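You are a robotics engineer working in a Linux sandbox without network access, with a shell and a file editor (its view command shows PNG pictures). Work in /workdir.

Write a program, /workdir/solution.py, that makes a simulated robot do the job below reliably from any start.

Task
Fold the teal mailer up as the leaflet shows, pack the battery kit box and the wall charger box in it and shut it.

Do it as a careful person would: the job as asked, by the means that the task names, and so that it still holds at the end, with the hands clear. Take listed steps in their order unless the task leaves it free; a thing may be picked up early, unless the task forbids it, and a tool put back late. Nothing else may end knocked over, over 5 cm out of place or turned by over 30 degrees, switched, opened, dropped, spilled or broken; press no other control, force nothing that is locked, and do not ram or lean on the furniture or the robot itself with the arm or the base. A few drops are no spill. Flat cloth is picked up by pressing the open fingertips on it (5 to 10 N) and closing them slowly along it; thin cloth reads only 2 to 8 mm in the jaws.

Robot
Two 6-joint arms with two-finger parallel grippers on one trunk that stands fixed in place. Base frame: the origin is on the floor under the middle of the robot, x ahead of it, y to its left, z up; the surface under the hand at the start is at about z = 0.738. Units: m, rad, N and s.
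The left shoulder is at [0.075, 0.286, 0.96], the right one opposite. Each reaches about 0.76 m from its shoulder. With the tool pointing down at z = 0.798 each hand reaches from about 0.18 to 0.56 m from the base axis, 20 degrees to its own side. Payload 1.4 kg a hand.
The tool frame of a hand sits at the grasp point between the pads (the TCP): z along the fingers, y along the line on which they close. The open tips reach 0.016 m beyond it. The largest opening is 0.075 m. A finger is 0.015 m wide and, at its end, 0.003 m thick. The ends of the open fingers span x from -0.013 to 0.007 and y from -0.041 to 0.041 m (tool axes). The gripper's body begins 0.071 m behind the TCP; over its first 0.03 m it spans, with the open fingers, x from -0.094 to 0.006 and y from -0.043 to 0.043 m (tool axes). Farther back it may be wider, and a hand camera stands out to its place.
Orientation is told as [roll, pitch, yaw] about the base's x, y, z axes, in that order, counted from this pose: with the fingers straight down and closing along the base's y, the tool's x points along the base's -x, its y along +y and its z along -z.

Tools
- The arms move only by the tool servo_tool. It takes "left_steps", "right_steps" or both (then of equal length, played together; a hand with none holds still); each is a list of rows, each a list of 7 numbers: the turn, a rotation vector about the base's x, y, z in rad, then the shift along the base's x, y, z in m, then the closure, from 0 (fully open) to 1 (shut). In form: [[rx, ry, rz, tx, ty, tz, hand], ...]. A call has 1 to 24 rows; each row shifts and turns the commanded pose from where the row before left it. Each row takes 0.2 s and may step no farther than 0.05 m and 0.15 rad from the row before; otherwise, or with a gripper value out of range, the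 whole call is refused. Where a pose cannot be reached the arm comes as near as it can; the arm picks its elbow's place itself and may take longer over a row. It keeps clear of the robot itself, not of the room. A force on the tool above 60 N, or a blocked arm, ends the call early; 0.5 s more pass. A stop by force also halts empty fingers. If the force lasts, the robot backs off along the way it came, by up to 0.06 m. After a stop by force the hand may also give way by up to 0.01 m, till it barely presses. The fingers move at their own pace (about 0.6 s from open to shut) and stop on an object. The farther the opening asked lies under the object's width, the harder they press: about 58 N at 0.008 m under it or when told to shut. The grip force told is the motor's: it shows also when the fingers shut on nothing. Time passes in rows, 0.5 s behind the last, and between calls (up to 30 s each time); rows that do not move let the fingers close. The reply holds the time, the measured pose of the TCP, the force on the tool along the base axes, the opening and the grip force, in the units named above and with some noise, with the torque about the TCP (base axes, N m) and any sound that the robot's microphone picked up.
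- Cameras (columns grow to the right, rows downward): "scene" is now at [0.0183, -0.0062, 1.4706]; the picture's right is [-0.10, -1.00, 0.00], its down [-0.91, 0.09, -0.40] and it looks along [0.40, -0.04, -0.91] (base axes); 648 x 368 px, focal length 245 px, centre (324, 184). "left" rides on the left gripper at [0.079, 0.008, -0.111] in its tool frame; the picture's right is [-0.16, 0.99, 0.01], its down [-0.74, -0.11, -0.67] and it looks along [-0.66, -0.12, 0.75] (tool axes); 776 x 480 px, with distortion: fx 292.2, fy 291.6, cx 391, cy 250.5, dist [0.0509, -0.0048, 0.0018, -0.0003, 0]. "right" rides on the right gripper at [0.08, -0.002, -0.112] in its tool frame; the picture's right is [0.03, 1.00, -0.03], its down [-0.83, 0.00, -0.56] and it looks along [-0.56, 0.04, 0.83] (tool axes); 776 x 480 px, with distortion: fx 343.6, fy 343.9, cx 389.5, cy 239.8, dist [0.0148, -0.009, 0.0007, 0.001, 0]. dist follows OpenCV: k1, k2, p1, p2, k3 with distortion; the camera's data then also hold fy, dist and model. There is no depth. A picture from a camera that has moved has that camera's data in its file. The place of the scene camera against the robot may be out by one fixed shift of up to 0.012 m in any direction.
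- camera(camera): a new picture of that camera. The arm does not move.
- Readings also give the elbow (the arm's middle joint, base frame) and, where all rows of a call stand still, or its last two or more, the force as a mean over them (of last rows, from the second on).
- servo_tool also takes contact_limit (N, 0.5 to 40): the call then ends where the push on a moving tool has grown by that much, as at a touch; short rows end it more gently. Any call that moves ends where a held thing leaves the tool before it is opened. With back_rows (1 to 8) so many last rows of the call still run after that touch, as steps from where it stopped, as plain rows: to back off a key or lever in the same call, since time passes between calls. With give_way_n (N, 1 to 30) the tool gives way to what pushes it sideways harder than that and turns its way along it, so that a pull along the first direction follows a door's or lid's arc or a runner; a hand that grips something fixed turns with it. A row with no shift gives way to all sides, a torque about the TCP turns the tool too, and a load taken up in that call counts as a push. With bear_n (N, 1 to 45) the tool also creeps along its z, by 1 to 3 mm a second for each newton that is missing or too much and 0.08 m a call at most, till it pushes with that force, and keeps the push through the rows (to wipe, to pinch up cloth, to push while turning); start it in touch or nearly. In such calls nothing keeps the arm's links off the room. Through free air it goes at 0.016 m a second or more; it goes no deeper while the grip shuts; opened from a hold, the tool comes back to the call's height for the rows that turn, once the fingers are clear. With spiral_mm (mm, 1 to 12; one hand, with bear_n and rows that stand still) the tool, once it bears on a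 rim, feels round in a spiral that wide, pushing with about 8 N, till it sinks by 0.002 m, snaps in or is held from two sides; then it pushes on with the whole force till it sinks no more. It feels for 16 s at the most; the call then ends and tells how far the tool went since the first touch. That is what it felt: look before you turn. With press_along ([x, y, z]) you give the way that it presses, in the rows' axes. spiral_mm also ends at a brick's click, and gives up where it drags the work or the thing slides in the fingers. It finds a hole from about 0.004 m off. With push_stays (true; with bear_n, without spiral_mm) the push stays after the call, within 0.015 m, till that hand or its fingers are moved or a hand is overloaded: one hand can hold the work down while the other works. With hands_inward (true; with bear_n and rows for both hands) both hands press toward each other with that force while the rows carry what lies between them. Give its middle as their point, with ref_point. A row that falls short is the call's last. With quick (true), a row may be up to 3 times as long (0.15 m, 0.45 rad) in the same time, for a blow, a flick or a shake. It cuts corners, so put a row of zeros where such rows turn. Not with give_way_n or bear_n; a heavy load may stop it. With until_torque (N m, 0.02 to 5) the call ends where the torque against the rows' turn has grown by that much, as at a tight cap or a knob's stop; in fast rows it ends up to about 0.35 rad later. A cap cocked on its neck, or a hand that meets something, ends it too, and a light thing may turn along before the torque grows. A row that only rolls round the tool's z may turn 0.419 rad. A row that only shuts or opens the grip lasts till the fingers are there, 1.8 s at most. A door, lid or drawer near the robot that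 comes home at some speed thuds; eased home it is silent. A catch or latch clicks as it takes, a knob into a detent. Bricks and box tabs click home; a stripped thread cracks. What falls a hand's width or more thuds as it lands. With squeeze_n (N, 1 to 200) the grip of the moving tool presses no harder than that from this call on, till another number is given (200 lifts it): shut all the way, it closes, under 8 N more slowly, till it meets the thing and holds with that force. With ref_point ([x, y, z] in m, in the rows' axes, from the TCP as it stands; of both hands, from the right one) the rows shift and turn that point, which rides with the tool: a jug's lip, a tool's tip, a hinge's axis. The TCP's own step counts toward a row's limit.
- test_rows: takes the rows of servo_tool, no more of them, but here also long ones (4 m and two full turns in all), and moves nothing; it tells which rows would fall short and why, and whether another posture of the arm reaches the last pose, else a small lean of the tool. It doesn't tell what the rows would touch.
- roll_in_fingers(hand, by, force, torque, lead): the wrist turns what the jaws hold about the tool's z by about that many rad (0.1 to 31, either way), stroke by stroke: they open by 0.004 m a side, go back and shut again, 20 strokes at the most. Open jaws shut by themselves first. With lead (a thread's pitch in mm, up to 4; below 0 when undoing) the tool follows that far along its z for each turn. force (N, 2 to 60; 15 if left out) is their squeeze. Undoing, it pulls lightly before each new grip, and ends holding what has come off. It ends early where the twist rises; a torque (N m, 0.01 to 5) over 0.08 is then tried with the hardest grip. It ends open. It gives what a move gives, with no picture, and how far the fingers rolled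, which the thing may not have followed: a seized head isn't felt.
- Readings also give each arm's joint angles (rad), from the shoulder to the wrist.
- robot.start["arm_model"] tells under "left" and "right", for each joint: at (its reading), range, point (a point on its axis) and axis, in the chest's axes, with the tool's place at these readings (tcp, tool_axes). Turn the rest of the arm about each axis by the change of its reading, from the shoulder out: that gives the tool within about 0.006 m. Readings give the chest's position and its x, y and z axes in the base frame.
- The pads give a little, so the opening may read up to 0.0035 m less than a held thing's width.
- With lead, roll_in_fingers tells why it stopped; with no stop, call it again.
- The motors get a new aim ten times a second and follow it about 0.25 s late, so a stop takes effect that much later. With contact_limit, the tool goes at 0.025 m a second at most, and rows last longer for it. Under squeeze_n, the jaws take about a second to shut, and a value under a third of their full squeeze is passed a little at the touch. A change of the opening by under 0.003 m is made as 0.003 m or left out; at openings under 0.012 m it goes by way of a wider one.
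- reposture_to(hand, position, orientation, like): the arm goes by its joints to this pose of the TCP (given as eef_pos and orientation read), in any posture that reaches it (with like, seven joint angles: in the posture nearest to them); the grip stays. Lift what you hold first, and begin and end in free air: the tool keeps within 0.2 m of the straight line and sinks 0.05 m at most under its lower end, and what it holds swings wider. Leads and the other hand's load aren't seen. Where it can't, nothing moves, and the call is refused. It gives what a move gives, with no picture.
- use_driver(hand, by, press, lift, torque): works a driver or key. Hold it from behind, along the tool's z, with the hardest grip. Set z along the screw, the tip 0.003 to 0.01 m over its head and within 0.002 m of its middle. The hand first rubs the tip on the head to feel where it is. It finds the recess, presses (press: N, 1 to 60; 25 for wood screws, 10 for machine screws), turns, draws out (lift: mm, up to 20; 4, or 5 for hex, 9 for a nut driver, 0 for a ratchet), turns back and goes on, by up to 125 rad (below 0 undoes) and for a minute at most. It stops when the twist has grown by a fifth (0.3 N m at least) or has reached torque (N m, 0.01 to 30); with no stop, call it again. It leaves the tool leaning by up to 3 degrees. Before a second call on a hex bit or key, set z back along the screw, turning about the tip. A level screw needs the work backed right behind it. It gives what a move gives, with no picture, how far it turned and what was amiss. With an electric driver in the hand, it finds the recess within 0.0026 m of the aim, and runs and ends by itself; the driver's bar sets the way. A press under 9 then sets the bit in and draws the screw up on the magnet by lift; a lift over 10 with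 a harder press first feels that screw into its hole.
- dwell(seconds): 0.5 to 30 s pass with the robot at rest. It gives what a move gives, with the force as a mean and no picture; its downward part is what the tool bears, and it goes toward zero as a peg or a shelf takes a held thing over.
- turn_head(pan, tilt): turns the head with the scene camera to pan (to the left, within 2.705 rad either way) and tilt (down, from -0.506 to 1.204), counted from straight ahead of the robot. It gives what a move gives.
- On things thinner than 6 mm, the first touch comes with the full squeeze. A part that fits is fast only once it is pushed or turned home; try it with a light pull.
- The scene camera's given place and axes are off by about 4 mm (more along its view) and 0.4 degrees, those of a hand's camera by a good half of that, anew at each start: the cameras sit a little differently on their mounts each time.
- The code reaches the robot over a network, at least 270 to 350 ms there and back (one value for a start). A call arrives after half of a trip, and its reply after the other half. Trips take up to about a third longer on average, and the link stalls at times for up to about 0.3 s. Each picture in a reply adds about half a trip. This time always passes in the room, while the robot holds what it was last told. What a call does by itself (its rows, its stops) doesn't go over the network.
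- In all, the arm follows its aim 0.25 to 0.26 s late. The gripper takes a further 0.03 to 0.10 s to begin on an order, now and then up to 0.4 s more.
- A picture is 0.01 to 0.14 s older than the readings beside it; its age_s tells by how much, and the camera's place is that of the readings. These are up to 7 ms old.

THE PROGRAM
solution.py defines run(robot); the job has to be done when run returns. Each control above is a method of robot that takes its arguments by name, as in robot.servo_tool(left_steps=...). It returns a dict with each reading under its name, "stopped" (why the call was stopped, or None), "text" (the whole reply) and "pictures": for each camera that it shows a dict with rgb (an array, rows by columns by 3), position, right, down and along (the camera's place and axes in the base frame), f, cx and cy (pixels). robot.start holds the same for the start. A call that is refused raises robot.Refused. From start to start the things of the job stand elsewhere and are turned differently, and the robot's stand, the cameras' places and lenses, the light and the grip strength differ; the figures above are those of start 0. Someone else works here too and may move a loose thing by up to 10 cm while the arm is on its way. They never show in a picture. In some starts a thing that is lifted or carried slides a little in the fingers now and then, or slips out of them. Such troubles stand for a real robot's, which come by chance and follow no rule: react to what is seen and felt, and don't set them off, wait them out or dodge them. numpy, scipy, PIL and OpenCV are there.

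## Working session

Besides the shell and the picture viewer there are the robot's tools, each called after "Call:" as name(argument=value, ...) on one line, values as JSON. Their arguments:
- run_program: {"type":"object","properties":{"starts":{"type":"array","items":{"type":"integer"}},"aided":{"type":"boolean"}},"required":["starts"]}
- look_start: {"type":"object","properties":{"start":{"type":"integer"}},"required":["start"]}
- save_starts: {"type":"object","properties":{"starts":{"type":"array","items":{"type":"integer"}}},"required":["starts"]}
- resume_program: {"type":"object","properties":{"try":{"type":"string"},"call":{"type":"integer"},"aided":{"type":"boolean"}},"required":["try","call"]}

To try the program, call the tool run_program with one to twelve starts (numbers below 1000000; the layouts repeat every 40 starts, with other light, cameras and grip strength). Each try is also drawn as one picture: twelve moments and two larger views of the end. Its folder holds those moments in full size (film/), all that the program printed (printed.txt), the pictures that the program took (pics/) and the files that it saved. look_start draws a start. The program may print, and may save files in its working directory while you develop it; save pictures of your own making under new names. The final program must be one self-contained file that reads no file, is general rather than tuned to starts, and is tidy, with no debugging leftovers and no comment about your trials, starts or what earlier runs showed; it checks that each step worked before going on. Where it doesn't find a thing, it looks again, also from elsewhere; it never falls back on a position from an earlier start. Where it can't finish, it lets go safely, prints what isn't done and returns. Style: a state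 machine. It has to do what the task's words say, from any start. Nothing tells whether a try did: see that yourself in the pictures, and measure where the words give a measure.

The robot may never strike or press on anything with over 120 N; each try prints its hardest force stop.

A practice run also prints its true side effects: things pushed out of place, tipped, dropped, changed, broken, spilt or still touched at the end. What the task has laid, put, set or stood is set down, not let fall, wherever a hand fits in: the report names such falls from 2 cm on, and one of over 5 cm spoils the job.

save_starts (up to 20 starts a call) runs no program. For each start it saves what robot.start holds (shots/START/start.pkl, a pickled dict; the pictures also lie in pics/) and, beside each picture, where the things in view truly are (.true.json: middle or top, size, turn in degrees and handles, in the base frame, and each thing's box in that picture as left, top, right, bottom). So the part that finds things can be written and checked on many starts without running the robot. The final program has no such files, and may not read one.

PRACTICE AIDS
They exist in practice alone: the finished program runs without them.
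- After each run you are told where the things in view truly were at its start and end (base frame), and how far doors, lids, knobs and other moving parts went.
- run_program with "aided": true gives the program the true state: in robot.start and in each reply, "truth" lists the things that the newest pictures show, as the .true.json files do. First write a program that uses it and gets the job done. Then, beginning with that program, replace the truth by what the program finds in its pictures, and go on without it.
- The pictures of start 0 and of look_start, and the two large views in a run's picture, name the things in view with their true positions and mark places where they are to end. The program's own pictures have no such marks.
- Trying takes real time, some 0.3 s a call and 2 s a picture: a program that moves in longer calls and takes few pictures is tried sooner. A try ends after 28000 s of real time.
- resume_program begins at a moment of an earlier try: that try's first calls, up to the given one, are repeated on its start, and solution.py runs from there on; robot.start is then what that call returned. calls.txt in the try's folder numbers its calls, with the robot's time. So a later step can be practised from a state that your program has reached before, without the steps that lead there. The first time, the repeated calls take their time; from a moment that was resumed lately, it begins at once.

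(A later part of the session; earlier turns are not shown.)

```bash
cd /workdir && cat src/f_track.py src/g_plan.py
```

```text
# ---------------------------------------------------------------- following the mailer in pictures

def mailer_edges(step=6 * MM):
    """Points along the outlines of all panels, once for each face: panel, point, outward normal, face, is it cut?"""
    flat, found = Mailer(np.eye(4)), []
    for k, (name, panel) in enumerate(PANELS.items()):
        joined = [j for j, other in enumerate(NAMES) if PANELS[other].parent == name or panel.parent == other]
        for a, b, normal in zip(panel.corners, np.roll(panel.corners, -1, 0), panel.normals):
            count = int(np.linalg.norm(b - a) / step)
            for point in a + np.outer((np.arange(count) + 0.5) / max(count, 1), b - a):
                cut = flat.locate(np.array([point + 0.5 * MM * normal]))[0][joined].min() > 0
                found += [(k, point, normal, face, cut) for face in (1, -1)]
    return [np.array(column) for column in zip(*found)]


def lineage(name):
    return [name, *lineage(PANELS[name].parent)] if name else []


EDGES = mailer_edges()
HANGS_ON = np.array([[crease in lineage(name) for crease in NAMES[1:]] for name in NAMES])


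class Outline:
    """The points of a picture at which a mailer's teal should end, each with the direction in which it ends."""

    def __init__(self, view, camera, mailer, crease=None):
        chosen = HANGS_ON[EDGES[0], NAMES.index(crease) - 1] if crease else slice(None)
        panel, point, normal, face, cut = (column[chosen] for column in EDGES)
        eye, turn = camera[:3, 3], mailer.stack[panel, :3, :3]
        point = np.einsum("nij,nj->ni", turn, point) + mailer.stack[panel, :3, 3]
        out, up = np.einsum("nij,nj->ni", turn, normal), turn[:, :, 2] * face[:, None]
        face_seen, rim_seen = dot(up, eye - point) > HALF_CARD, cut & (dot(out, eye - point) > 0)
        side = unit(cross(cross(out, up), eye - point))
        side *= np.sign(np.where(face_seen, dot(side, out), -dot(side, up)))[:, None]
        point = point + HALF_CARD * np.where(cut[:, None], up, side)
        pixel = (point - eye) @ camera[:3, 2] / view.focal[0]
        uv = view.project(point, camera)
        use = np.flatnonzero((face_seen | rim_seen) & (pixel > 1e-4) & view.shows(uv))
        inner, outer = (mailer.hits(eye, point[use] + way * pixel[use, None] * side[use]) for way in (-3, 3))
        ends = np.isinf(outer).all(0) | (rim_seen & (np.abs(dot(side, up)) * HALF_CARD > 0.35 * pixel))[use]
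        ends &= np.isfinite(inner).any(0)
        nearest = np.minimum(inner, outer)
        nearest[panel[use], np.arange(len(use))] = np.inf
        use = use[ends & (nearest.min(0) > -0.002)]
        self.view, self.panel, self.point, self.pixel, self.uv = view, panel[use], point[use], pixel[use], uv[use]
        flow = np.stack([view.project(self.point + MM * axis, camera) - self.uv for axis in np.eye(3)], -1) / MM
        self.across = unit(np.einsum("nij,nj->ni", flow, cross(out, up)[use]))[:, ::-1] * [-1, 1]
        self.across *= np.sign(dot(np.einsum("nij,nj->ni", flow, side[use]), self.across))[:, None]
        slope = np.einsum("ni,nij->nj", self.across, flow)
        pivots = np.array([apply(mailer.frames[name], PANELS[name].crease) for name in NAMES[1:]])
        axes = np.array([mailer.vector(name, *PANELS[name].axis) for name in NAMES[1:]])
        # How far each point moves across the outline with the mailer's pose and creases, and with the camera's pose.
        self.by_mailer = np.c_[slope, cross(self.point - mailer.hinge, slope) @ mailer.level,
                               dot(cross(self.point[:, None] - pivots, slope[:, None]), axes) * HANGS_ON[self.panel]]
        self.by_camera = -np.c_[slope @ camera[:3, :3], cross(self.point - eye, slope) @ camera[:3, :3]]

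    def match(self, reach):
        """How far across, up to about reach pixels, the teal does end, and how clearly (0 to 1)."""
        if not len(self.uv):
            return np.zeros(0), np.zeros(0)
        view, reach = self.view, np.broadcast_to(reach, len(self.uv))[:, None]
        steps = np.arange(-np.ceil(reach.max()) - 2, np.ceil(reach.max()) + 2.1, 0.5)
        line, steps = self.uv[:, None] + steps[:, None] * self.across[:, None], steps[4:-4]
        chroma, teal = sample(view.chroma, line), sample(view.teal, line)
        beyond = np.minimum(teal[:, 8:], teal[:, 5:-3])
        clear = np.clip((teal[:, :-8] - beyond - 0.06) / 0.12, 0, 1) * (teal[:, :-8] > 0.2)
        clear *= (np.abs(steps) <= reach) & view.shows(line[:, 8:])
        drop = (chroma[:, 3:-5] - chroma[:, 5:-3]) * clear
        best = (np.sqrt(np.maximum(drop, 0)) * np.exp(-0.3 * (steps / np.maximum(reach, 4)) ** 2)).argmax(1)
        near = np.clip(best[:, None] + np.arange(-3, 4), 0, len(steps) - 1)
        peak = np.take_along_axis(drop, near, 1)
        peak = np.maximum(peak - 0.5 * peak.max(1, keepdims=True), 1e-6)
        return (peak * steps[near]).sum(1) / peak.sum(1), clear[np.arange(len(best)), best]


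def spread(shift, turn, crease, height=0.0005, tilt=0.002):
    """How far a guess of the mailer may be off: in place (m), in turn about its axes (rad) and at each crease (degrees)."""
    return np.r_[shift, shift, height, min(tilt, 0.002), tilt, turn, np.broadcast_to(crease, len(NAMES) - 1) * DEG]


class Sighting:
    """The mailer and the poses of the cameras, fitted to some pictures."""

    def __init__(self, views, guess, doubt):
        self.views, self.mailer = views, guess
        self.cameras = [view.pose for view in views]
        prior = block_diag(np.diag(doubt ** 2), *(view.cov for view in views))
        self.slots = [slice(len(doubt) + 6 * k, len(doubt) + 6 * k + 6) for k in range(len(views))]
        x, stiffness = np.zeros(len(prior)), np.linalg.inv(prior)
        for share in (2.5, 1.5, 1, 0.6, 0.3, 0.15, 0, 0):
            outlines, slopes = self.outlines(), []
            for outline, slot in zip(outlines, self.slots):
                slopes.append(np.zeros((len(outline.uv), len(x))))
                slopes[-1][:, :len(doubt)], slopes[-1][:, slot] = outline.by_mailer, outline.by_camera
            reaches = [np.clip(share * np.sqrt(dot(slope @ prior, slope)), 2.5 + MM / outline.pixel, 70)
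                       for slope, outline in zip(slopes, outlines)]
            found, clear = np.hstack([outline.match(reach) for outline, reach in zip(outlines, reaches)])
            noise = np.hypot(0.5, 0.6 * MM / np.concatenate([outline.pixel for outline in outlines]))
            slopes, step = np.vstack(slopes), np.zeros(len(x))
            for wide in (1, 0.5, 0.25, 0.15, 0.15):
                scale = np.maximum(noise, wide * np.concatenate(reaches))
                weight = clear / (1 + ((found - slopes @ step) / scale) ** 2 / 2) ** 2 / (2 * scale) ** 2
                self.cov = np.linalg.inv(slopes.T @ (slopes * weight[:, None]) + stiffness)
                step = self.cov @ (slopes.T @ (weight * found) - stiffness @ x)
            x += step
            moved = pose(guess.hinge + x[:3], rotv(guess.level @ x[3:6])) @ pose(-guess.hinge)
            self.mailer = Mailer(moved @ guess.place, {name: guess.angles[name] + by / DEG for name, by in zip(NAMES[1:], x[6:])})
            self.cameras = [view.pose @ pose(x[slot][:3], rotv(x[slot][3:])) for view, slot in zip(views, self.slots)]
        self.fits = clear * (np.abs(found - slopes @ step) < 2.5 * noise)
        self.panels = np.concatenate([outline.panel for outline in outlines])
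        self.counts = [part.sum() for part in np.split(self.fits, np.cumsum([len(o.uv) for o in outlines])[:-1])]
        self.score = (self.fits - 0.5).sum()

    def outlines(self, mailer=None, crease=None):
        return [Outline(view, camera, mailer or self.mailer, crease) for view, camera in zip(self.views, self.cameras)]

    def share(self, *names):
        """The share of these panels' outlines, or of all, that the pictures bear out."""
        fits = self.fits[np.isin(self.panels, [NAMES.index(name) for name in names or NAMES])]
        return fits.sum() / (len(fits) + 3)

    def best_angle(self, crease):
        """The angle of one crease at which what hangs on it matches the pictures best."""
        def score(angle):
            total = 0
            for outline in self.outlines(self.mailer.bent({crease: angle}), crease):
                reach = 1.5 + 2.5 * DEG * np.abs(outline.by_mailer[:, 5 + NAMES.index(crease)])
                total += (outline.match(reach)[1] - 0.5).sum()
            return total - 0.03 * abs(angle - self.mailer.angles[crease])

        return max(range(0, 135, 5), key=score)


def search_mailer(view, guess):
    """The guess shifted and turned on the table to where its outline best matches the teal in the picture."""
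    cell, half, z = 0.005, 72, guess.place[2, 3]
    xs, ys = np.arange(-0.25, 1.1, cell), np.arange(-0.7, 1.0, cell)
    uv = view.project(np.stack([*np.meshgrid(xs, ys, indexing="ij"), np.full((len(xs), len(ys)), z)], -1))
    teal = ((sample(view.teal, uv) > 0.15) & view.shows(uv)).astype(np.float32)

    def matched(mailer):
        outline, kernel = Outline(view, view.pose, mailer), np.zeros((2 * half + 1, 2 * half + 1), np.float32)
        for offset, sign in ((-3.5, 1), (-8, 1), (3.5, -2)):
            spots = view.on_level(outline.uv + offset * outline.across, z) - mailer.place[:3, 3]
            np.add.at(kernel, tuple(np.clip(np.round(spots[:, :2] / cell), -half, half).astype(int).T + half), sign)
        _, score, _, (j, i) = cv2.minMaxLoc(cv2.matchTemplate(teal, kernel, cv2.TM_CCORR))
        return score / (len(outline.uv) + 1), Mailer(pose([xs[i + half], ys[j + half], z], mailer.place[:3, :3]), mailer.angles)

    return max((matched(guess.turned(turn * DEG)) for turn in range(-180, 180, 3)), key=lambda found: found[0])[1]


# ---------------------------------------------------------------- keeping clear

FROM_TIP = np.hypot(*fingers(0)[:, [0, 2]].T)
COARSE = np.r_[0:len(FROM_TIP):3, -54:0]


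class Picks:
    """Hands out a motion's free figures: each its usual value, moved within its range by the next deviation."""

    def __init__(self, deviations=()):
        self.deviations = deviations
        self.values = []

    def __call__(self, usual, spread):
        k = len(self.values)
        self.values.append(usual + spread * np.tanh(self.deviations[k] if k < len(self.deviations) else 0))
        return self.values[-1]


@dataclass
class Path:
    hand: str
    stops: list
    joints: list
    bodies: list
    lacks: np.ndarray
    values: list


class Planner:
    """Fits motions to the arms' reach and to the room that there is, and finds the ways between them."""

    def __init__(self, arms):
        self.arms = arms
        self.table = 0.74
        self.things = {}
        self.random = np.random.default_rng(0)

    def bodies(self, hand, q=None, opening=None, push=(0, 0, 0), at=(0, 0, 0)):
        """An arm where it truly is, and where the robot's own check for collisions has it."""
        arm = self.arms[hand]
        if q is None:
            q, opening, push = arm.goal_q, arm.opening, arm.push
        return arm.balls(q, opening), arm.balls(q, opening, push, at)

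    @staticmethod
    def lack_between(one, other):
        return 0.014 - min(ball_gap(a[COARSE], b[COARSE]) for a, b in zip(one, other))

    def lacks(self, bodies, mailer, touch=(), clasp=()):
        """How much room is lacking towards the mailer, the table, the robot's deck and the other things."""
        balls = bodies[0]
        depth = np.r_[FROM_TIP, np.full(len(balls) - len(FROM_TIP), 0.1)]
        free = 0.004 + 0.08 * np.minimum(depth, 0.1)
        near = np.minimum(free, 0.3 * (depth - 0.04))
        wanted = np.array([near - (name in clasp) if name in touch else free for name in NAMES + ["table"]])
        lack = wanted - np.vstack([mailer.gaps(balls), balls[:, 2] - balls[:, 3] - self.table])
        return np.array([lack[:-1].max(), lack[-1].max(), max(0.012 - deck_gap(balls), 0.024 - deck_gap(bodies[1])),
                         max((-thing.gap(balls + np.outer(free, [0, 0, 0, 1]))
                              for name, thing in self.things.items() if name not in touch), default=-1)])

    def trace(self, hand, motion, deviations=(), old=None, only=None):
        """The path for these deviations; with an old path, only some of its stops are worked out anew."""
        arm, picks = self.arms[hand], Picks(deviations)
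        stops = motion(picks, hand)
        found = list(zip(old.joints, old.bodies, old.lacks)) if old else [None] * len(stops)
        for k in only if old else range(len(stops)):
            stop = stops[k]
            q, beyond = arm.reach(stop.pose)
            bodies = self.bodies(hand, q, stop.opening, stop.force, stop.at)
            found[k] = q, bodies, np.r_[beyond, self.lacks(bodies, stop.mailer, stop.touch, stop.clasp)]
        joints, bodies, lacks = zip(*found)
        return Path(hand, stops, joints, bodies, np.array(lacks), picks.values)

    def lacks_of(self, paths, only=None):
        """All lacks of the paths, the last being those of the still hand at each stop of the moving one."""
        work, holder = paths[0], paths[-1]
        still = holder.bodies[-1] if paths[1:] else self.bodies(OTHER[work.hand])
        between = np.full(len(work.stops), -1.0)
        for k in range(len(work.stops)) if only is None else only:
            stop = work.stops[k]
            between[k] = self.lack_between(work.bodies[k], still) + 0.002 * np.hypot(*stop.force[:2])
            if paths[1:] and stop.held:
                between[k] = max(between[k], self.lacks(still, stop.mailer, holder.stops[-1].touch)[0])
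        return np.concatenate([path.lacks.ravel() for path in paths] + [between])

    def fit(self, motions, scatter=0.0, rounds=8):
        """Paths for a motion of one hand or of each; the first moves while the second stays at its end.

        Gives the paths and the largest lack of room or reach in m."""
        def traced(x):
            paths = [self.trace(*motion, x[owner == k]) for k, motion in enumerate(motions.items())]
            return paths, self.lacks_of(paths)

        def misfit(x, lacks):
            return np.r_[np.maximum(lacks, 0) / 0.0015, x]

        counts = []
        for hand, motion in motions.items():
            motion(picks := Picks(), hand)
            counts.append(len(picks.values))
        owner = np.repeat(range(len(counts)), counts)
        x = self.random.normal(0, scatter, len(owner))
        paths, lacks = traced(x)
        for _ in range(rounds):
            if lacks.max() < 0.001:
                break
            now, slopes = misfit(x, lacks), []
            pairs = np.flatnonzero(lacks[-len(paths[0].stops):] > -0.001)
            for k, step in zip(owner, 0.05 * np.eye(len(x))):
                path, near = paths[k], list(paths)
                only = {*np.flatnonzero(path.lacks.max(1) > -0.001), *([len(path.stops) - 1] if k else pairs)}
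                near[k] = self.trace(path.hand, motions[path.hand], (x + step)[owner == k], path, only)
                slopes.append((misfit(x + step, self.lacks_of(near, pairs)) - now) / 0.05)
            slopes = np.array(slopes)
            for damping in (0.3, 3, 20, 150):
                step = np.clip(np.linalg.solve(slopes @ slopes.T + damping * np.eye(len(x)), -slopes @ now), -0.7, 0.7)
                tried = traced(x + step)
                if np.linalg.norm(misfit(x + step, tried[1])) < 0.99 * np.linalg.norm(now):
                    x, (paths, lacks) = x + step, tried
                    break
            else:
                break
        paths[0].between, paths[0].cost = lacks[-len(paths[0].stops):], np.linalg.norm(misfit(x, lacks))
        return paths, lacks.max()

    def route(self, hand, goal, opening, mailer):
        """Joint angles to pass through on the way to the goal, or None."""
        arm, other = self.arms[hand], self.bodies(OTHER[hand])

        def lack(q):
            balls, aimed = self.bodies(hand, q, opening)
            if arm.cargo:
                balls = np.vstack([carry(arm.true_tcp(q, arm.way) @ TIP, arm.cargo.balls()), balls])
            return max(self.lacks((balls, aimed), mailer).max(), self.lack_between((balls, aimed), other))

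        def span(a, b):
            return np.linalg.norm((a - b) * [0.45, 0.45, 0.4, 0.25, 0.2, 0.1])

        def clear(a, b):
            steps = np.linspace(a, b, 2 + int(span(a, b) / 0.012))[1:]
            for q in [*steps[::-4], *steps]:
                allowed = max(-0.012, *(slack - 0.15 * span(q, end) for end, slack in ends))
                if lack(q) > allowed:
                    return False
            return True

        nodes = [arm.goal_q, goal]
        ends = [(q, max(lack(q), 0) + 0.003) for q in nodes]
        if self.lack_between(self.bodies(hand, goal, opening), other) > 0.01:
            return None
        for q in nodes[:2]:
            tips = arm.true_tcp(q, arm.way) @ TIP
            for up, back, out in ((0.05, 0, 0), (0, 0.05, 0), (0.1, 0.02, 0), (0.02, 0.1, 0), (0.06, 0.03, 0.1),
                                  (0.17, 0.03, 0), (0.12, 0.03, 0.2)):
                nodes.append(arm.solve(pose([0, SIDE[hand] * out, up]) @ tips @ pose([0, 0, -back]), q, margin=0.15)[0])
        nodes.append(arm.rest)
        nodes += [np.clip(nodes[k % len(nodes)] + self.random.normal(0, 0.25, 6), arm.low + 0.15, arm.high - 0.15)
                  for k in range(34)]
        queue, reached = [(0, 0, [0])], set()
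        while queue:
            _, length, way = heapq.heappop(queue)
            if way[-1] in reached or (way[1:] and not clear(nodes[way[-2]], nodes[way[-1]])):
                continue
            if way[-1] == 1:
                return [nodes[k] for k in way[1:]]
            reached.add(way[-1])
            for k in set(range(len(nodes))) - reached:
                further = length + span(nodes[way[-1]], nodes[k]) + 0.01
                heapq.heappush(queue, (further + 1.3 * span(nodes[k], goal), further, way + [k]))
        print("plan: no route", hand, [(q.round(2).tolist(), round(s, 4)) for q, s in ends], len(reached))
        return None
```

```bash
cd /workdir && cat src/h_folds.py
```

```text
# ---------------------------------------------------------------- motions of one hand
# Each is told for the right hand, in the mailer's axes, in mm, degrees and N, and is mirrored for the left.

SPRING_BACK = (10, 55, 95, 138, 180), (0, 20, 46, 75, 105)


def kept(angle):
    """The angle that a fresh crease springs back to."""
    return np.interp(angle, *SPRING_BACK)


def bend_for(angle):
    return np.interp(angle, *SPRING_BACK[::-1])


def tips_at(m, hand, point, heading, tilt, roll, offset=0.0):
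    mirror = -SIDE[hand]
    return pose(point, m.level @ attitude(mirror * heading, tilt, mirror * roll)) @ pose([0, mirror * offset * MM, 0])


def against(m, panel, face, tips, opening=0.0, also=(), finger=0):
    """The pose shifted along a panel's normal until the fingers just touch its inner (1) or outer (-1) face."""
    balls = fingers(opening)
    balls = carry(tips, balls[balls[:, 1] * finger >= 0])
    beyond, height = (a[[NAMES.index(name) for name in (panel, *also)]] for a in m.locate(balls[:, :3]))
    depth = (balls[:, 3] + HALF_CARD - face * height - 3 * beyond).max()
    return pose(m.vector(panel, 0, 0, face * depth)) @ tips


def astride(m, hand, first, second, tilt, **changes):
    """A stop with each fingertip on the outside of a panel; first and second give the panel and the spot on it."""
    a, b = (m.point(panel, x, SIDE[hand] * y, -1.5) for panel, x, y in (first, second))
    x, y, z = m.level.T @ (a - b) * [1, -SIDE[hand], 1] / MM
    opening = np.sqrt(x * x + y * y + z * z)
    tips = tips_at(m, hand, (a + b) / 2, np.arctan2(-x, y) / DEG, tilt, np.arcsin(z / opening) / DEG)
    for panel, finger in ((first[0], -SIDE[hand]), (second[0], SIDE[hand])) * 2:
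        tips = against(m, panel, -1, tips, opening, finger=finger)
    return replace(Stop(tips, opening, mailer=m, touch=(first[0], second[0]), speed=0.05), **changes)


def look_at(m, target, distance, heading, pick, hand):
    """Point the hand's camera at a point, so that it shows beyond the fingertips. The heading is the robot's."""
    turn = attitude(-SIDE[hand] * pick(heading, 30), pick(20, 15))
    eye = target - pick(distance, 80) * MM * (turn @ rotv(-pick(20, 5) * DEG * EY) @ EZ)
    return [Stop(pose(eye, turn) @ pose([-0.08, 0, 0.127]), mailer=m)]


def hold_down(m, panel, spot, turn, pick, hand, opening=0.0, force=18.0):
    """Press a lying panel onto the table. The spot and the turn are pairs of usual value and range."""
    x, y, heading, tilt, roll = (pick(*figure) for figure in (*spot, *turn))
    tips = tips_at(m, hand, m.point(panel, x, SIDE[hand] * y), heading, tilt, roll)
    down = Stop(against(m, panel, 1, tips, opening), opening, mailer=m, touch=(panel, "table"), speed=0.05)
    return [down.shifted(0.035 * EZ), down, replace(down, force=-force * EZ)]


def lift_edge(bend, panel, edge, hinge, turn, offset, goal, pick, hand, leeway=25):
    """Press one pad against the edge of a lying panel and lift it by friction, so that its crease keeps an angle."""
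    m = bend(0)
    heading, tilt, roll = turn[0], pick(turn[1], 20), turn[2]
    along = pick(0, leeway) * PANELS[panel].axis[:2]
    axle = m.point("base", *(hinge + along), -1)
    out = unit(m.point(panel, *(edge + along), -1) - axle)
    radius = np.linalg.norm(np.subtract(edge, hinge))

    def stop(angle, beyond, opening=30.0, inward=0.0, upward=0.0, stays=None):
        ray, lift = (np.cos(a * DEG) * out + np.sin(a * DEG) * EZ for a in (angle, angle + 90))
        tips = tips_at(m, hand, axle + (radius + beyond) * MM * ray, heading, tilt, roll, offset * 15)
        return Stop(tips, opening, upward * lift - inward * ray, bend(stays or angle), (panel, "table"), speed=0.05)

    rest = kept(goal - 3)
    return [stop(0, -2, 46).shifted(0.025 * EZ), stop(0, -2, 46).shifted(0.006 * EZ, exact=True), stop(0, -2, 46), stop(0, -2, 46, 0, -1), stop(0, -2, 36, 0, -1),
            stop(0, -3, 36, 9, -5), replace(stop(0, -3, 30, 9, -5), pause=2),
            *(stop(angle, -3, 30, 10, 2) for angle in np.linspace(900 / radius, goal, 4)),
            stop((goal + rest) / 2, -2, 30, 5), stop(rest, -1, 30, 2), stop(rest, 20)]


def tip_base(m, pick, hand):
    """Lift the front edge, so that the base turns about the back wall's crease and stays off the table."""
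    y = SIDE[hand] * 45
    return lift_edge(lambda a: m.bent({"back": a}, "back"), "front", (-135.5, y), (66.4, y), (90, 10, -10), -1, 32,
                     pick, hand)


def raise_front(m, pick, hand):
    """With one finger under the front edge, tip the base well up; once it is pressed flat, bring the wall up."""
    y, tilt, roll = SIDE[hand] * pick(45, 30), pick(22, 20), pick(-38, 6)
    flat = m.lying().bent({"back": max(m.angles["back"], 17)})

    def stop(now, x, force=0.0, lean=0.0, **changes):
        point = now.point("front", x, y, -1.5)
        point[2] = max(point[2] - 0.012 * (not lean), flat.place[2, 3] + 0.003)
        tips = tips_at(m, hand, point, 90, tilt, roll + lean, -WIDE / 2)
        return replace(Stop(tips, WIDE, now.vector("front", 0, 0, force), now, ("front", "table"), speed=0.06), **changes)

    def tipped(angle, x, force=0.0, **changes):
        return stop(m.bent({"back": angle}, "back"), x, force, held=False, **changes)

    def raised(angle, x, force=0.0, **changes):
        return stop(flat.bent({"front": angle}), x, force, np.interp(angle, [30, 80], [1, 18]), **changes)

    start, sprung = m.angles["back"], flat.bent({"front": 50})
    return [tipped(start, -152).shifted(0.03 * EZ), tipped(start, -147, exact=True), tipped(start, -130),
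            tipped(max(start, 12), -122, 2), tipped(30, -118, 3), tipped(54, -116, 3, tell=True), tipped(35, -116),
            tipped(16, -114),
            raised(35, -120, 5), raised(60, -120, 5), raised(90, -118, 4, tell=True),
            raised(60, -120), raised(38, -124, mailer=sprung), raised(36, -154, mailer=sprung)]


def push_over(m, crease, panel, knots, goal, moment, hand, leave, flex={}, rest=None):
    """Lead a panel round a crease to the goal with shut fingers, and let it spring back.

    Each knot gives an angle, the spot on the panel and the hand's turn there. The hand comes and goes by the
    shift leave, in the panel's axes. Other creases flex meanwhile by the angles given."""
    start = m.angles[crease]
    rest = rest or max(start, kept(goal))
    angles, *columns = np.array(knots, float).T

    def stop(angle, load=0.0):
        now = m.bent({crease: angle} | {name: m.angles[name] + by(angle) * load for name, by in flex.items()})
        x, y, *turn = (np.interp(angle, angles, column) for column in columns)
        y *= SIDE[hand]
        tips = against(now, panel, -1, tips_at(m, hand, now.point(panel, x, y), *turn),
                       also=[name for name in flex if PANELS[name].parent == panel])
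        lever = (np.r_[x, y, 0] * MM - PANELS[crease].crease) @ PANELS[crease].out
        return Stop(tips, 0, now.vector(panel, 0, 0, load * moment / lever), now, (panel, *flex))

    def off(at):
        near = at.shifted(at.mailer.vector(panel, 0, 0, -0.008))
        return [near, near.shifted(at.mailer.vector(panel, leave[0], SIDE[hand] * leave[1], 0) * MM, touch=())]

    there = [stop(angle, np.interp(angle, [start, bend_for(start) + 1, bend_for(start) + 12], [0, 0.4, 1]))
             for angle in (*np.linspace(start, goal - 8, 6), goal)]
    there[-1].exact = there[-1].tell = True
    for t in there: t.tell = t.tell or 'ear' in crease
    back = [stop(angle) for angle in np.linspace(goal, rest - 8, 4)[1:]]
    away = off(back[-1])
    away[-1].mailer = m.bent({crease: rest})
    return off(there[0])[::-1] + there + back + away


def crease_front(m, goal, pick, hand):
    y, heading, tilt = pick(-35, 12), pick(90, 30), pick(20, 20)
    knots = (45, -120, y, heading, tilt, pick(-25, 20)), (150, -114, y, heading, tilt, pick(-12, 20))
    return push_over(m, "front", "front", knots, goal, 0.28, hand, (-35, 0))


def raise_back(m, pick, hand):
    knots = ((20, pick(203, 20), pick(134, 5), pick(3, 30), pick(17, 25), pick(61, 12)),
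             (80, pick(180, 10), pick(108, 15), pick(18, 30), pick(5, 25), pick(63, 20)))
    return push_over(m, "back", hand + " wing", knots, 100, 0.35, hand, (0, 60),
                     {"lid": lambda a: 6, hand + " wing": lambda a: 6})


def crease_back(m, goal, pick, hand):
    knots = ((44, pick(190, 20), pick(122, 10), pick(10, 30), pick(12, 25), pick(65, 12)),
             (95, pick(152, 6), pick(88, 6), pick(22, 30), pick(0, 25), pick(60, 20)),
             (150, pick(148, 6), pick(86, 6), pick(15, 40), pick(0, 25), pick(35, 25)))
    return push_over(m, "back", "lid", knots, goal, 0.34, hand, (0, 80),
                     {"lid": lambda a: 3, hand + " wing": lambda a: 0, hand + " back ear": lambda a: 0})


def stand_back(m, pick, hand):
    spot = pick(195, 25), pick(125, 12), pick(12, 30), pick(10, 25), pick(62, 20)
    return push_over(m, "back", hand + " wing", [(0, *spot)], 93, 0.1, hand, (0, 60),
                     {"lid": lambda a: 2, hand + " wing": lambda a: 2}, 87)


def twist_front_ear(m, goal, pick, hand):
    """Take the ear from above and turn it in; the hand keeps the limp wall in place."""
    ear, tilt, first = hand + " front ear", pick(0, 15), max(m.angles[hand + " front ear"], pick(15, 15))

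    def stop(angle, opening, wall=84.0, facing=None, **changes):
        now = m.bent({ear: angle, "front": wall})
        turn = rotv((wall - 90) * DEG * EY) @ attitude(SIDE[hand] * (90 - (facing or angle)), tilt)
        tips = pose(now.point(ear, -111, SIDE[hand] * 146), m.level @ turn)
        return Stop(tips, opening, mailer=now, touch=(ear, "front"), **changes)

    around, sprung = stop(m.angles[ear], 40, m.angles["front"], first), stop(92, 36)
    return [around.shifted(0.035 * EZ, exact=True), around, replace(around, opening=0, pause=2),
            *(stop(angle, 0) for angle in np.linspace(first, goal, 7)[:-1]), stop(goal, 0, tell=True, pause=4),
            stop(125, 0), stop(92, 0), sprung, sprung.shifted(0.035 * EZ, mailer=m.bent({ear: kept(goal)}))]


def crease_back_ear(m, goal, pick, hand):
    knots = ((0, pick(83, 3), 148, pick(3, 50), pick(5, 30), pick(50, 25)),
             (75, pick(83, 3), 145, pick(10, 60), pick(35, 25), pick(28, 35)),
             (150, pick(83, 3), 145, pick(48, 60), pick(35, 25), pick(-15, 35)))
    return push_over(m, hand + " back ear", hand + " back ear", knots, goal, 0.04, hand, (pick(20, 30), 28),
                     {"back": lambda a: np.interp(a, [30, 150], [6, -14])})


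def lift_side(m, pick, hand):
    inner, y = hand + " inner", SIDE[hand]
    return lift_edge(lambda a: m.bent({inner: a}), inner, (0, y * 249), (0, y * 184.3), (0, 15, 10), 1, 48, pick, hand, 8)


def side_parts(side):
    return [f"{side} {name}" for name in ("outer", "top", "inner", "front ear", "back ear")]


def latch(m, hand, x, tilt):
    """Squeeze the foot of the doubled wall shut, then press its top down with the palm till the tabs click."""
    def stop(z, opening, force=0.0, **changes):
        tips = tips_at(m, hand, m.point("base", x, SIDE[hand] * 105, z), 0, tilt, 0)
        return Stop(tips, opening, -force * EZ, m, (*side_parts(hand), "base", "table", "front"), side_parts(hand), speed=0.05,
                    at=(0.015, 0, -0.085), **changes)

    return [stop(12, 0, 3, pause=3, tell=True), stop(12, 8.5, 3, pause=2, tell=True),
            stop(11, 8.5, 42, pause=8, tell=True), stop(10, 16, 42, pause=6, tell=True), stop(13, 16), stop(13, 44, tell=True), stop(95, 44)]


def fold_side(m, pick, hand):
    """Stand the side up with shut fingers; then one finger rolls the inner wall over while the other backs the outer."""
    outer, top, inner = (f"{hand} {name}" for name in ("outer", "top", "inner"))
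    side, x, first, last, lean = SIDE[hand], pick(12, 8), pick(18, 25), pick(33, 3), pick(55, 8)
    touch = (outer, top, inner, hand + " front ear", hand + " back ear", "table")

    def shape(up, over):
        return m.bent({outer: up, top: (crest := np.interp(over, [0, 45, 90, 145, 180], [0, 20, 55, 78, 85])), inner: over - crest})

    def pushed(up, over, y, force, opening=0.0, roll=lean, **changes):
        now = shape(up, over)
        tips = tips_at(m, hand, now.point(inner, x, side * y), 0, np.interp(up, [0, 90], [first, last]), roll, -opening / 2)
        tips = against(now, inner, -1, tips, opening)
        tips[2, 3] = max(tips[2, 3], m.place[2, 3] + 0.002)
        return Stop(tips, opening, now.vector(inner, 0, 0, force), now, touch, speed=0.06, **changes)

    def pinched(over, back, front, **changes):
        now = shape(90, over)
        a, b = now.point(outer, x, side * back, -1.5), now.point(inner, x, side * front, -1.5)
        roll = np.arcsin(unit(b - a)[2]) / DEG
        return Stop(tips_at(m, hand, (a + b) / 2, 0, last, roll), np.linalg.norm(b - a) / MM, -3 * EZ, now, touch, speed=0.05, **changes)

    up, over = m.angles[outer], m.angles[top] + m.angles[inner]
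    before = pushed(up, over, 264, 0)
    before.pose[2, 3] = m.place[2, 3] + 0.003
    return [before.shifted(0.03 * EZ), replace(before, exact=True), pushed(up, over, 241, 0), pushed(up + 6, 28, 233, 0.5),
            pushed(18, 32, 227, 1.5), pushed(40, 30, 227, 1.5), pushed(62, 30, 227, 1.5), pushed(80, 30, 227, 1.5, 0, 50, tell=True),
            pushed(85, 35, 227, 1.5, 62, 50, pause=2),
            pushed(88, 55, 227, 1.5, 62, 48, tell=True), pushed(89, 80, 227, 2, 62, 45), 
            pinched(105, 135, 230), pinched(125, 131, 235), pinched(140, 127, 240), pinched(150, 123, 244, tell=True, pause=1),
            *latch(shape(90, 180), hand, x, last)]


def hold_wall(m, pick, hand):
    """Pinch the finished side wall and press it onto the table."""
    tips = tips_at(m, hand, m.point("base", pick(-30, 18), SIDE[hand] * 105, pick(42, 10)), 0, pick(25, 25), 0)
    around = Stop(tips, 32, mailer=m, touch=side_parts(hand))
    shut = replace(around, opening=4, clasp=around.touch)
    return [around.shifted(0.05 * EZ), around, shut, replace(shut, force=-12 * EZ)]


def twist(m, hand, panel, spot, upright, turn, states):
    """Pinch a panel at a spot, lead it through the states and let go. The turn is the hand's in the upright state."""
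    spot = spot[0], SIDE[hand] * spot[1]
    hold = inv(upright.frames[panel]) @ tips_at(m, hand, upright.point(panel, *spot), *turn)
    shut = [Stop(now.frames[panel] @ hold, 0, mailer=now, touch=(panel,)) for now in map(m.bent, states)]
    around = shut[0].shifted(m.point(panel, *spot) - shut[0].pose[:3, 3], opening=40, mailer=m)
    end = replace(shut[-1], opening=36)
    farthest = max(shut, key=lambda stop: stop.mailer.angles[panel])
    farthest.pause, farthest.tell = 4, True
    return [around.shifted(-0.035 * around.pose[:3, 2], exact=True), around, replace(around, opening=0, pause=2), *shut,
            end, end.shifted(-0.035 * end.pose[:3, 2])]


def twist_wing(m, pick, hand):
    wing, lid = hand + " wing", pick(3, 8)
    return twist(m, hand, wing, (pick(222, 10), 138), m.bent({wing: 0, "lid": 90 - m.angles["back"]}),
                 (90, pick(50, 20), 0), [{wing: angle, "lid": lid} for angle in (pick(20, 12), 45, 70, 90, 108, 80, 55)])


def twist_flap(m, pick, hand):
    lean = pick(-8, 12)
    states = ((3, pick(22, 10)), (0, 45), (lean / 2, 65), (lean, 85), (lean, 100), (0, 75), (3, 52))
    return twist(m, hand, "flap", (307, pick(42, 35)), m.bent({"flap": 0, "lid": 90 - m.angles["back"]}),
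                 (90, pick(25, 35), 0), [{"lid": lid, "flap": flap} for lid, flap in states])


def lead_wings(m, pick, hand):
    """Together with the other hand: press the wings in and bring the lid down till they are between the side walls."""
    wing, inboard, tilts = hand + " wing", pick(62, 12), (pick(15, 30), pick(35, 30))

    def stop(lid, angle, inward=3.0, down=3.0, **changes):
        now = m.bent({"lid": lid, "left wing": angle, "right wing": angle})
        return astride(now, hand, ("flap", 277, inboard), (wing, 233, 130), np.interp(lid, [0, 60], tilts),
                       force=now.vector(wing, 0, 0, inward) - down * EZ, touch=(wing, "flap", "lid"), held=False, **changes)

    lid, away = m.angles["lid"], m.vector("base", 0, SIDE[hand], 1)
    first, last = stop(lid, m.angles[wing], 0, 0), stop(62, 89, 0, 0)
    return [first.shifted(0.025 * away), first.shifted(0.008 * away, exact=True), first, stop(lid + 3, 80, 1.5),
            stop(lid + 8, 102), stop(22, 102), stop(36, 102), stop(50, 100), stop(62, 98), last,
            last.shifted(0.03 * away)]


def hold_rim(m, pick, hand):
    """Press on the top of the side wall, next to the wing."""
    tips = tips_at(m, hand, m.point("base", pick(15, 15), SIDE[hand] * 102.5, 72), pick(0, 30), pick(20, 25), pick(38, 12))
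    down = Stop(tips, mailer=m, touch=(*side_parts(hand), hand + " wing", "lid"), speed=0.05)
    return [down.shifted(m.vector("base", 0, SIDE[hand] * 0.025, 0.025)),
            down.shifted(m.vector("base", 0, SIDE[hand] * 0.002, 0.008), exact=True), down, replace(down, force=-16 * EZ)]


def tuck_flap(m, pick, hand):
    """One finger bends the flap in while the other brings the lid down and presses it shut."""
    y, tilt, shut = pick(10, 35), pick(25, 25), 180 - m.angles["back"]

    def stop(above, flap, force=3.0, **changes):
        return astride(m.bent({"lid": shut - above, "flap": flap}), hand, ("flap", 304, y), ("lid", 238, y), tilt,
                       force=m.vector("base", force, 0, -force), **changes)

    def pressed(above, force=0.0, **changes):
        now = m.bent({"lid": shut - above, "flap": 95})
        tips = tips_at(m, hand, now.point("lid", 238, SIDE[hand] * y, -1.5), 90, tilt, -8 - above, 27)
        return Stop(against(now, "lid", -1, tips, 54, finger=SIDE[hand]), 54, -force * EZ, now, ("lid", "flap", "front"),
                    speed=0.05, **changes)

    above, flap = shut - m.angles["lid"], m.angles["flap"]
    first, last = stop(above, flap, 0), pressed(0)
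    return [first.shifted(0.035 * EZ), first.shifted(0.012 * EZ, exact=True), first, stop((above + 40) / 2, 85, 2, tell=True),
            stop(38, 118, pause=2, tell=True), stop(28, 118), stop(19, 116, tell=True), pressed(14, 3), pressed(7, 5, tell=True),
            pressed(0, 10, pause=3, tell=True), last, last.shifted(0.04 * EZ)]


def shift_carton(m, carton, goal, height, pick, hand):
    """Go down beside a carton, and later down to its goal from the height given. The hand heads along their x."""
    tilt = pick(15, 40)
    low = max(0.005 + 0.005 * np.sin(abs(tilt) * DEG), carton.size[2] - 0.017)
    hold = pose([0.006 * np.tan(tilt * DEG) - 0.003, 0, low], attitude(0, tilt))
    around = Stop(carton.place @ hold, WIDE, mailer=m, touch=(carton.name, "table"), speed=0.06)
    there = replace(around, pose=goal @ hold, opening=carton.size[1] / MM + 8, touch=(*CARTONS, *NAMES, "table"))
    return [around.shifted(0.05 * EZ), around.shifted(0.032 * EZ, exact=True), replace(around, exact=True),
            there.shifted(height * EZ), there]
```

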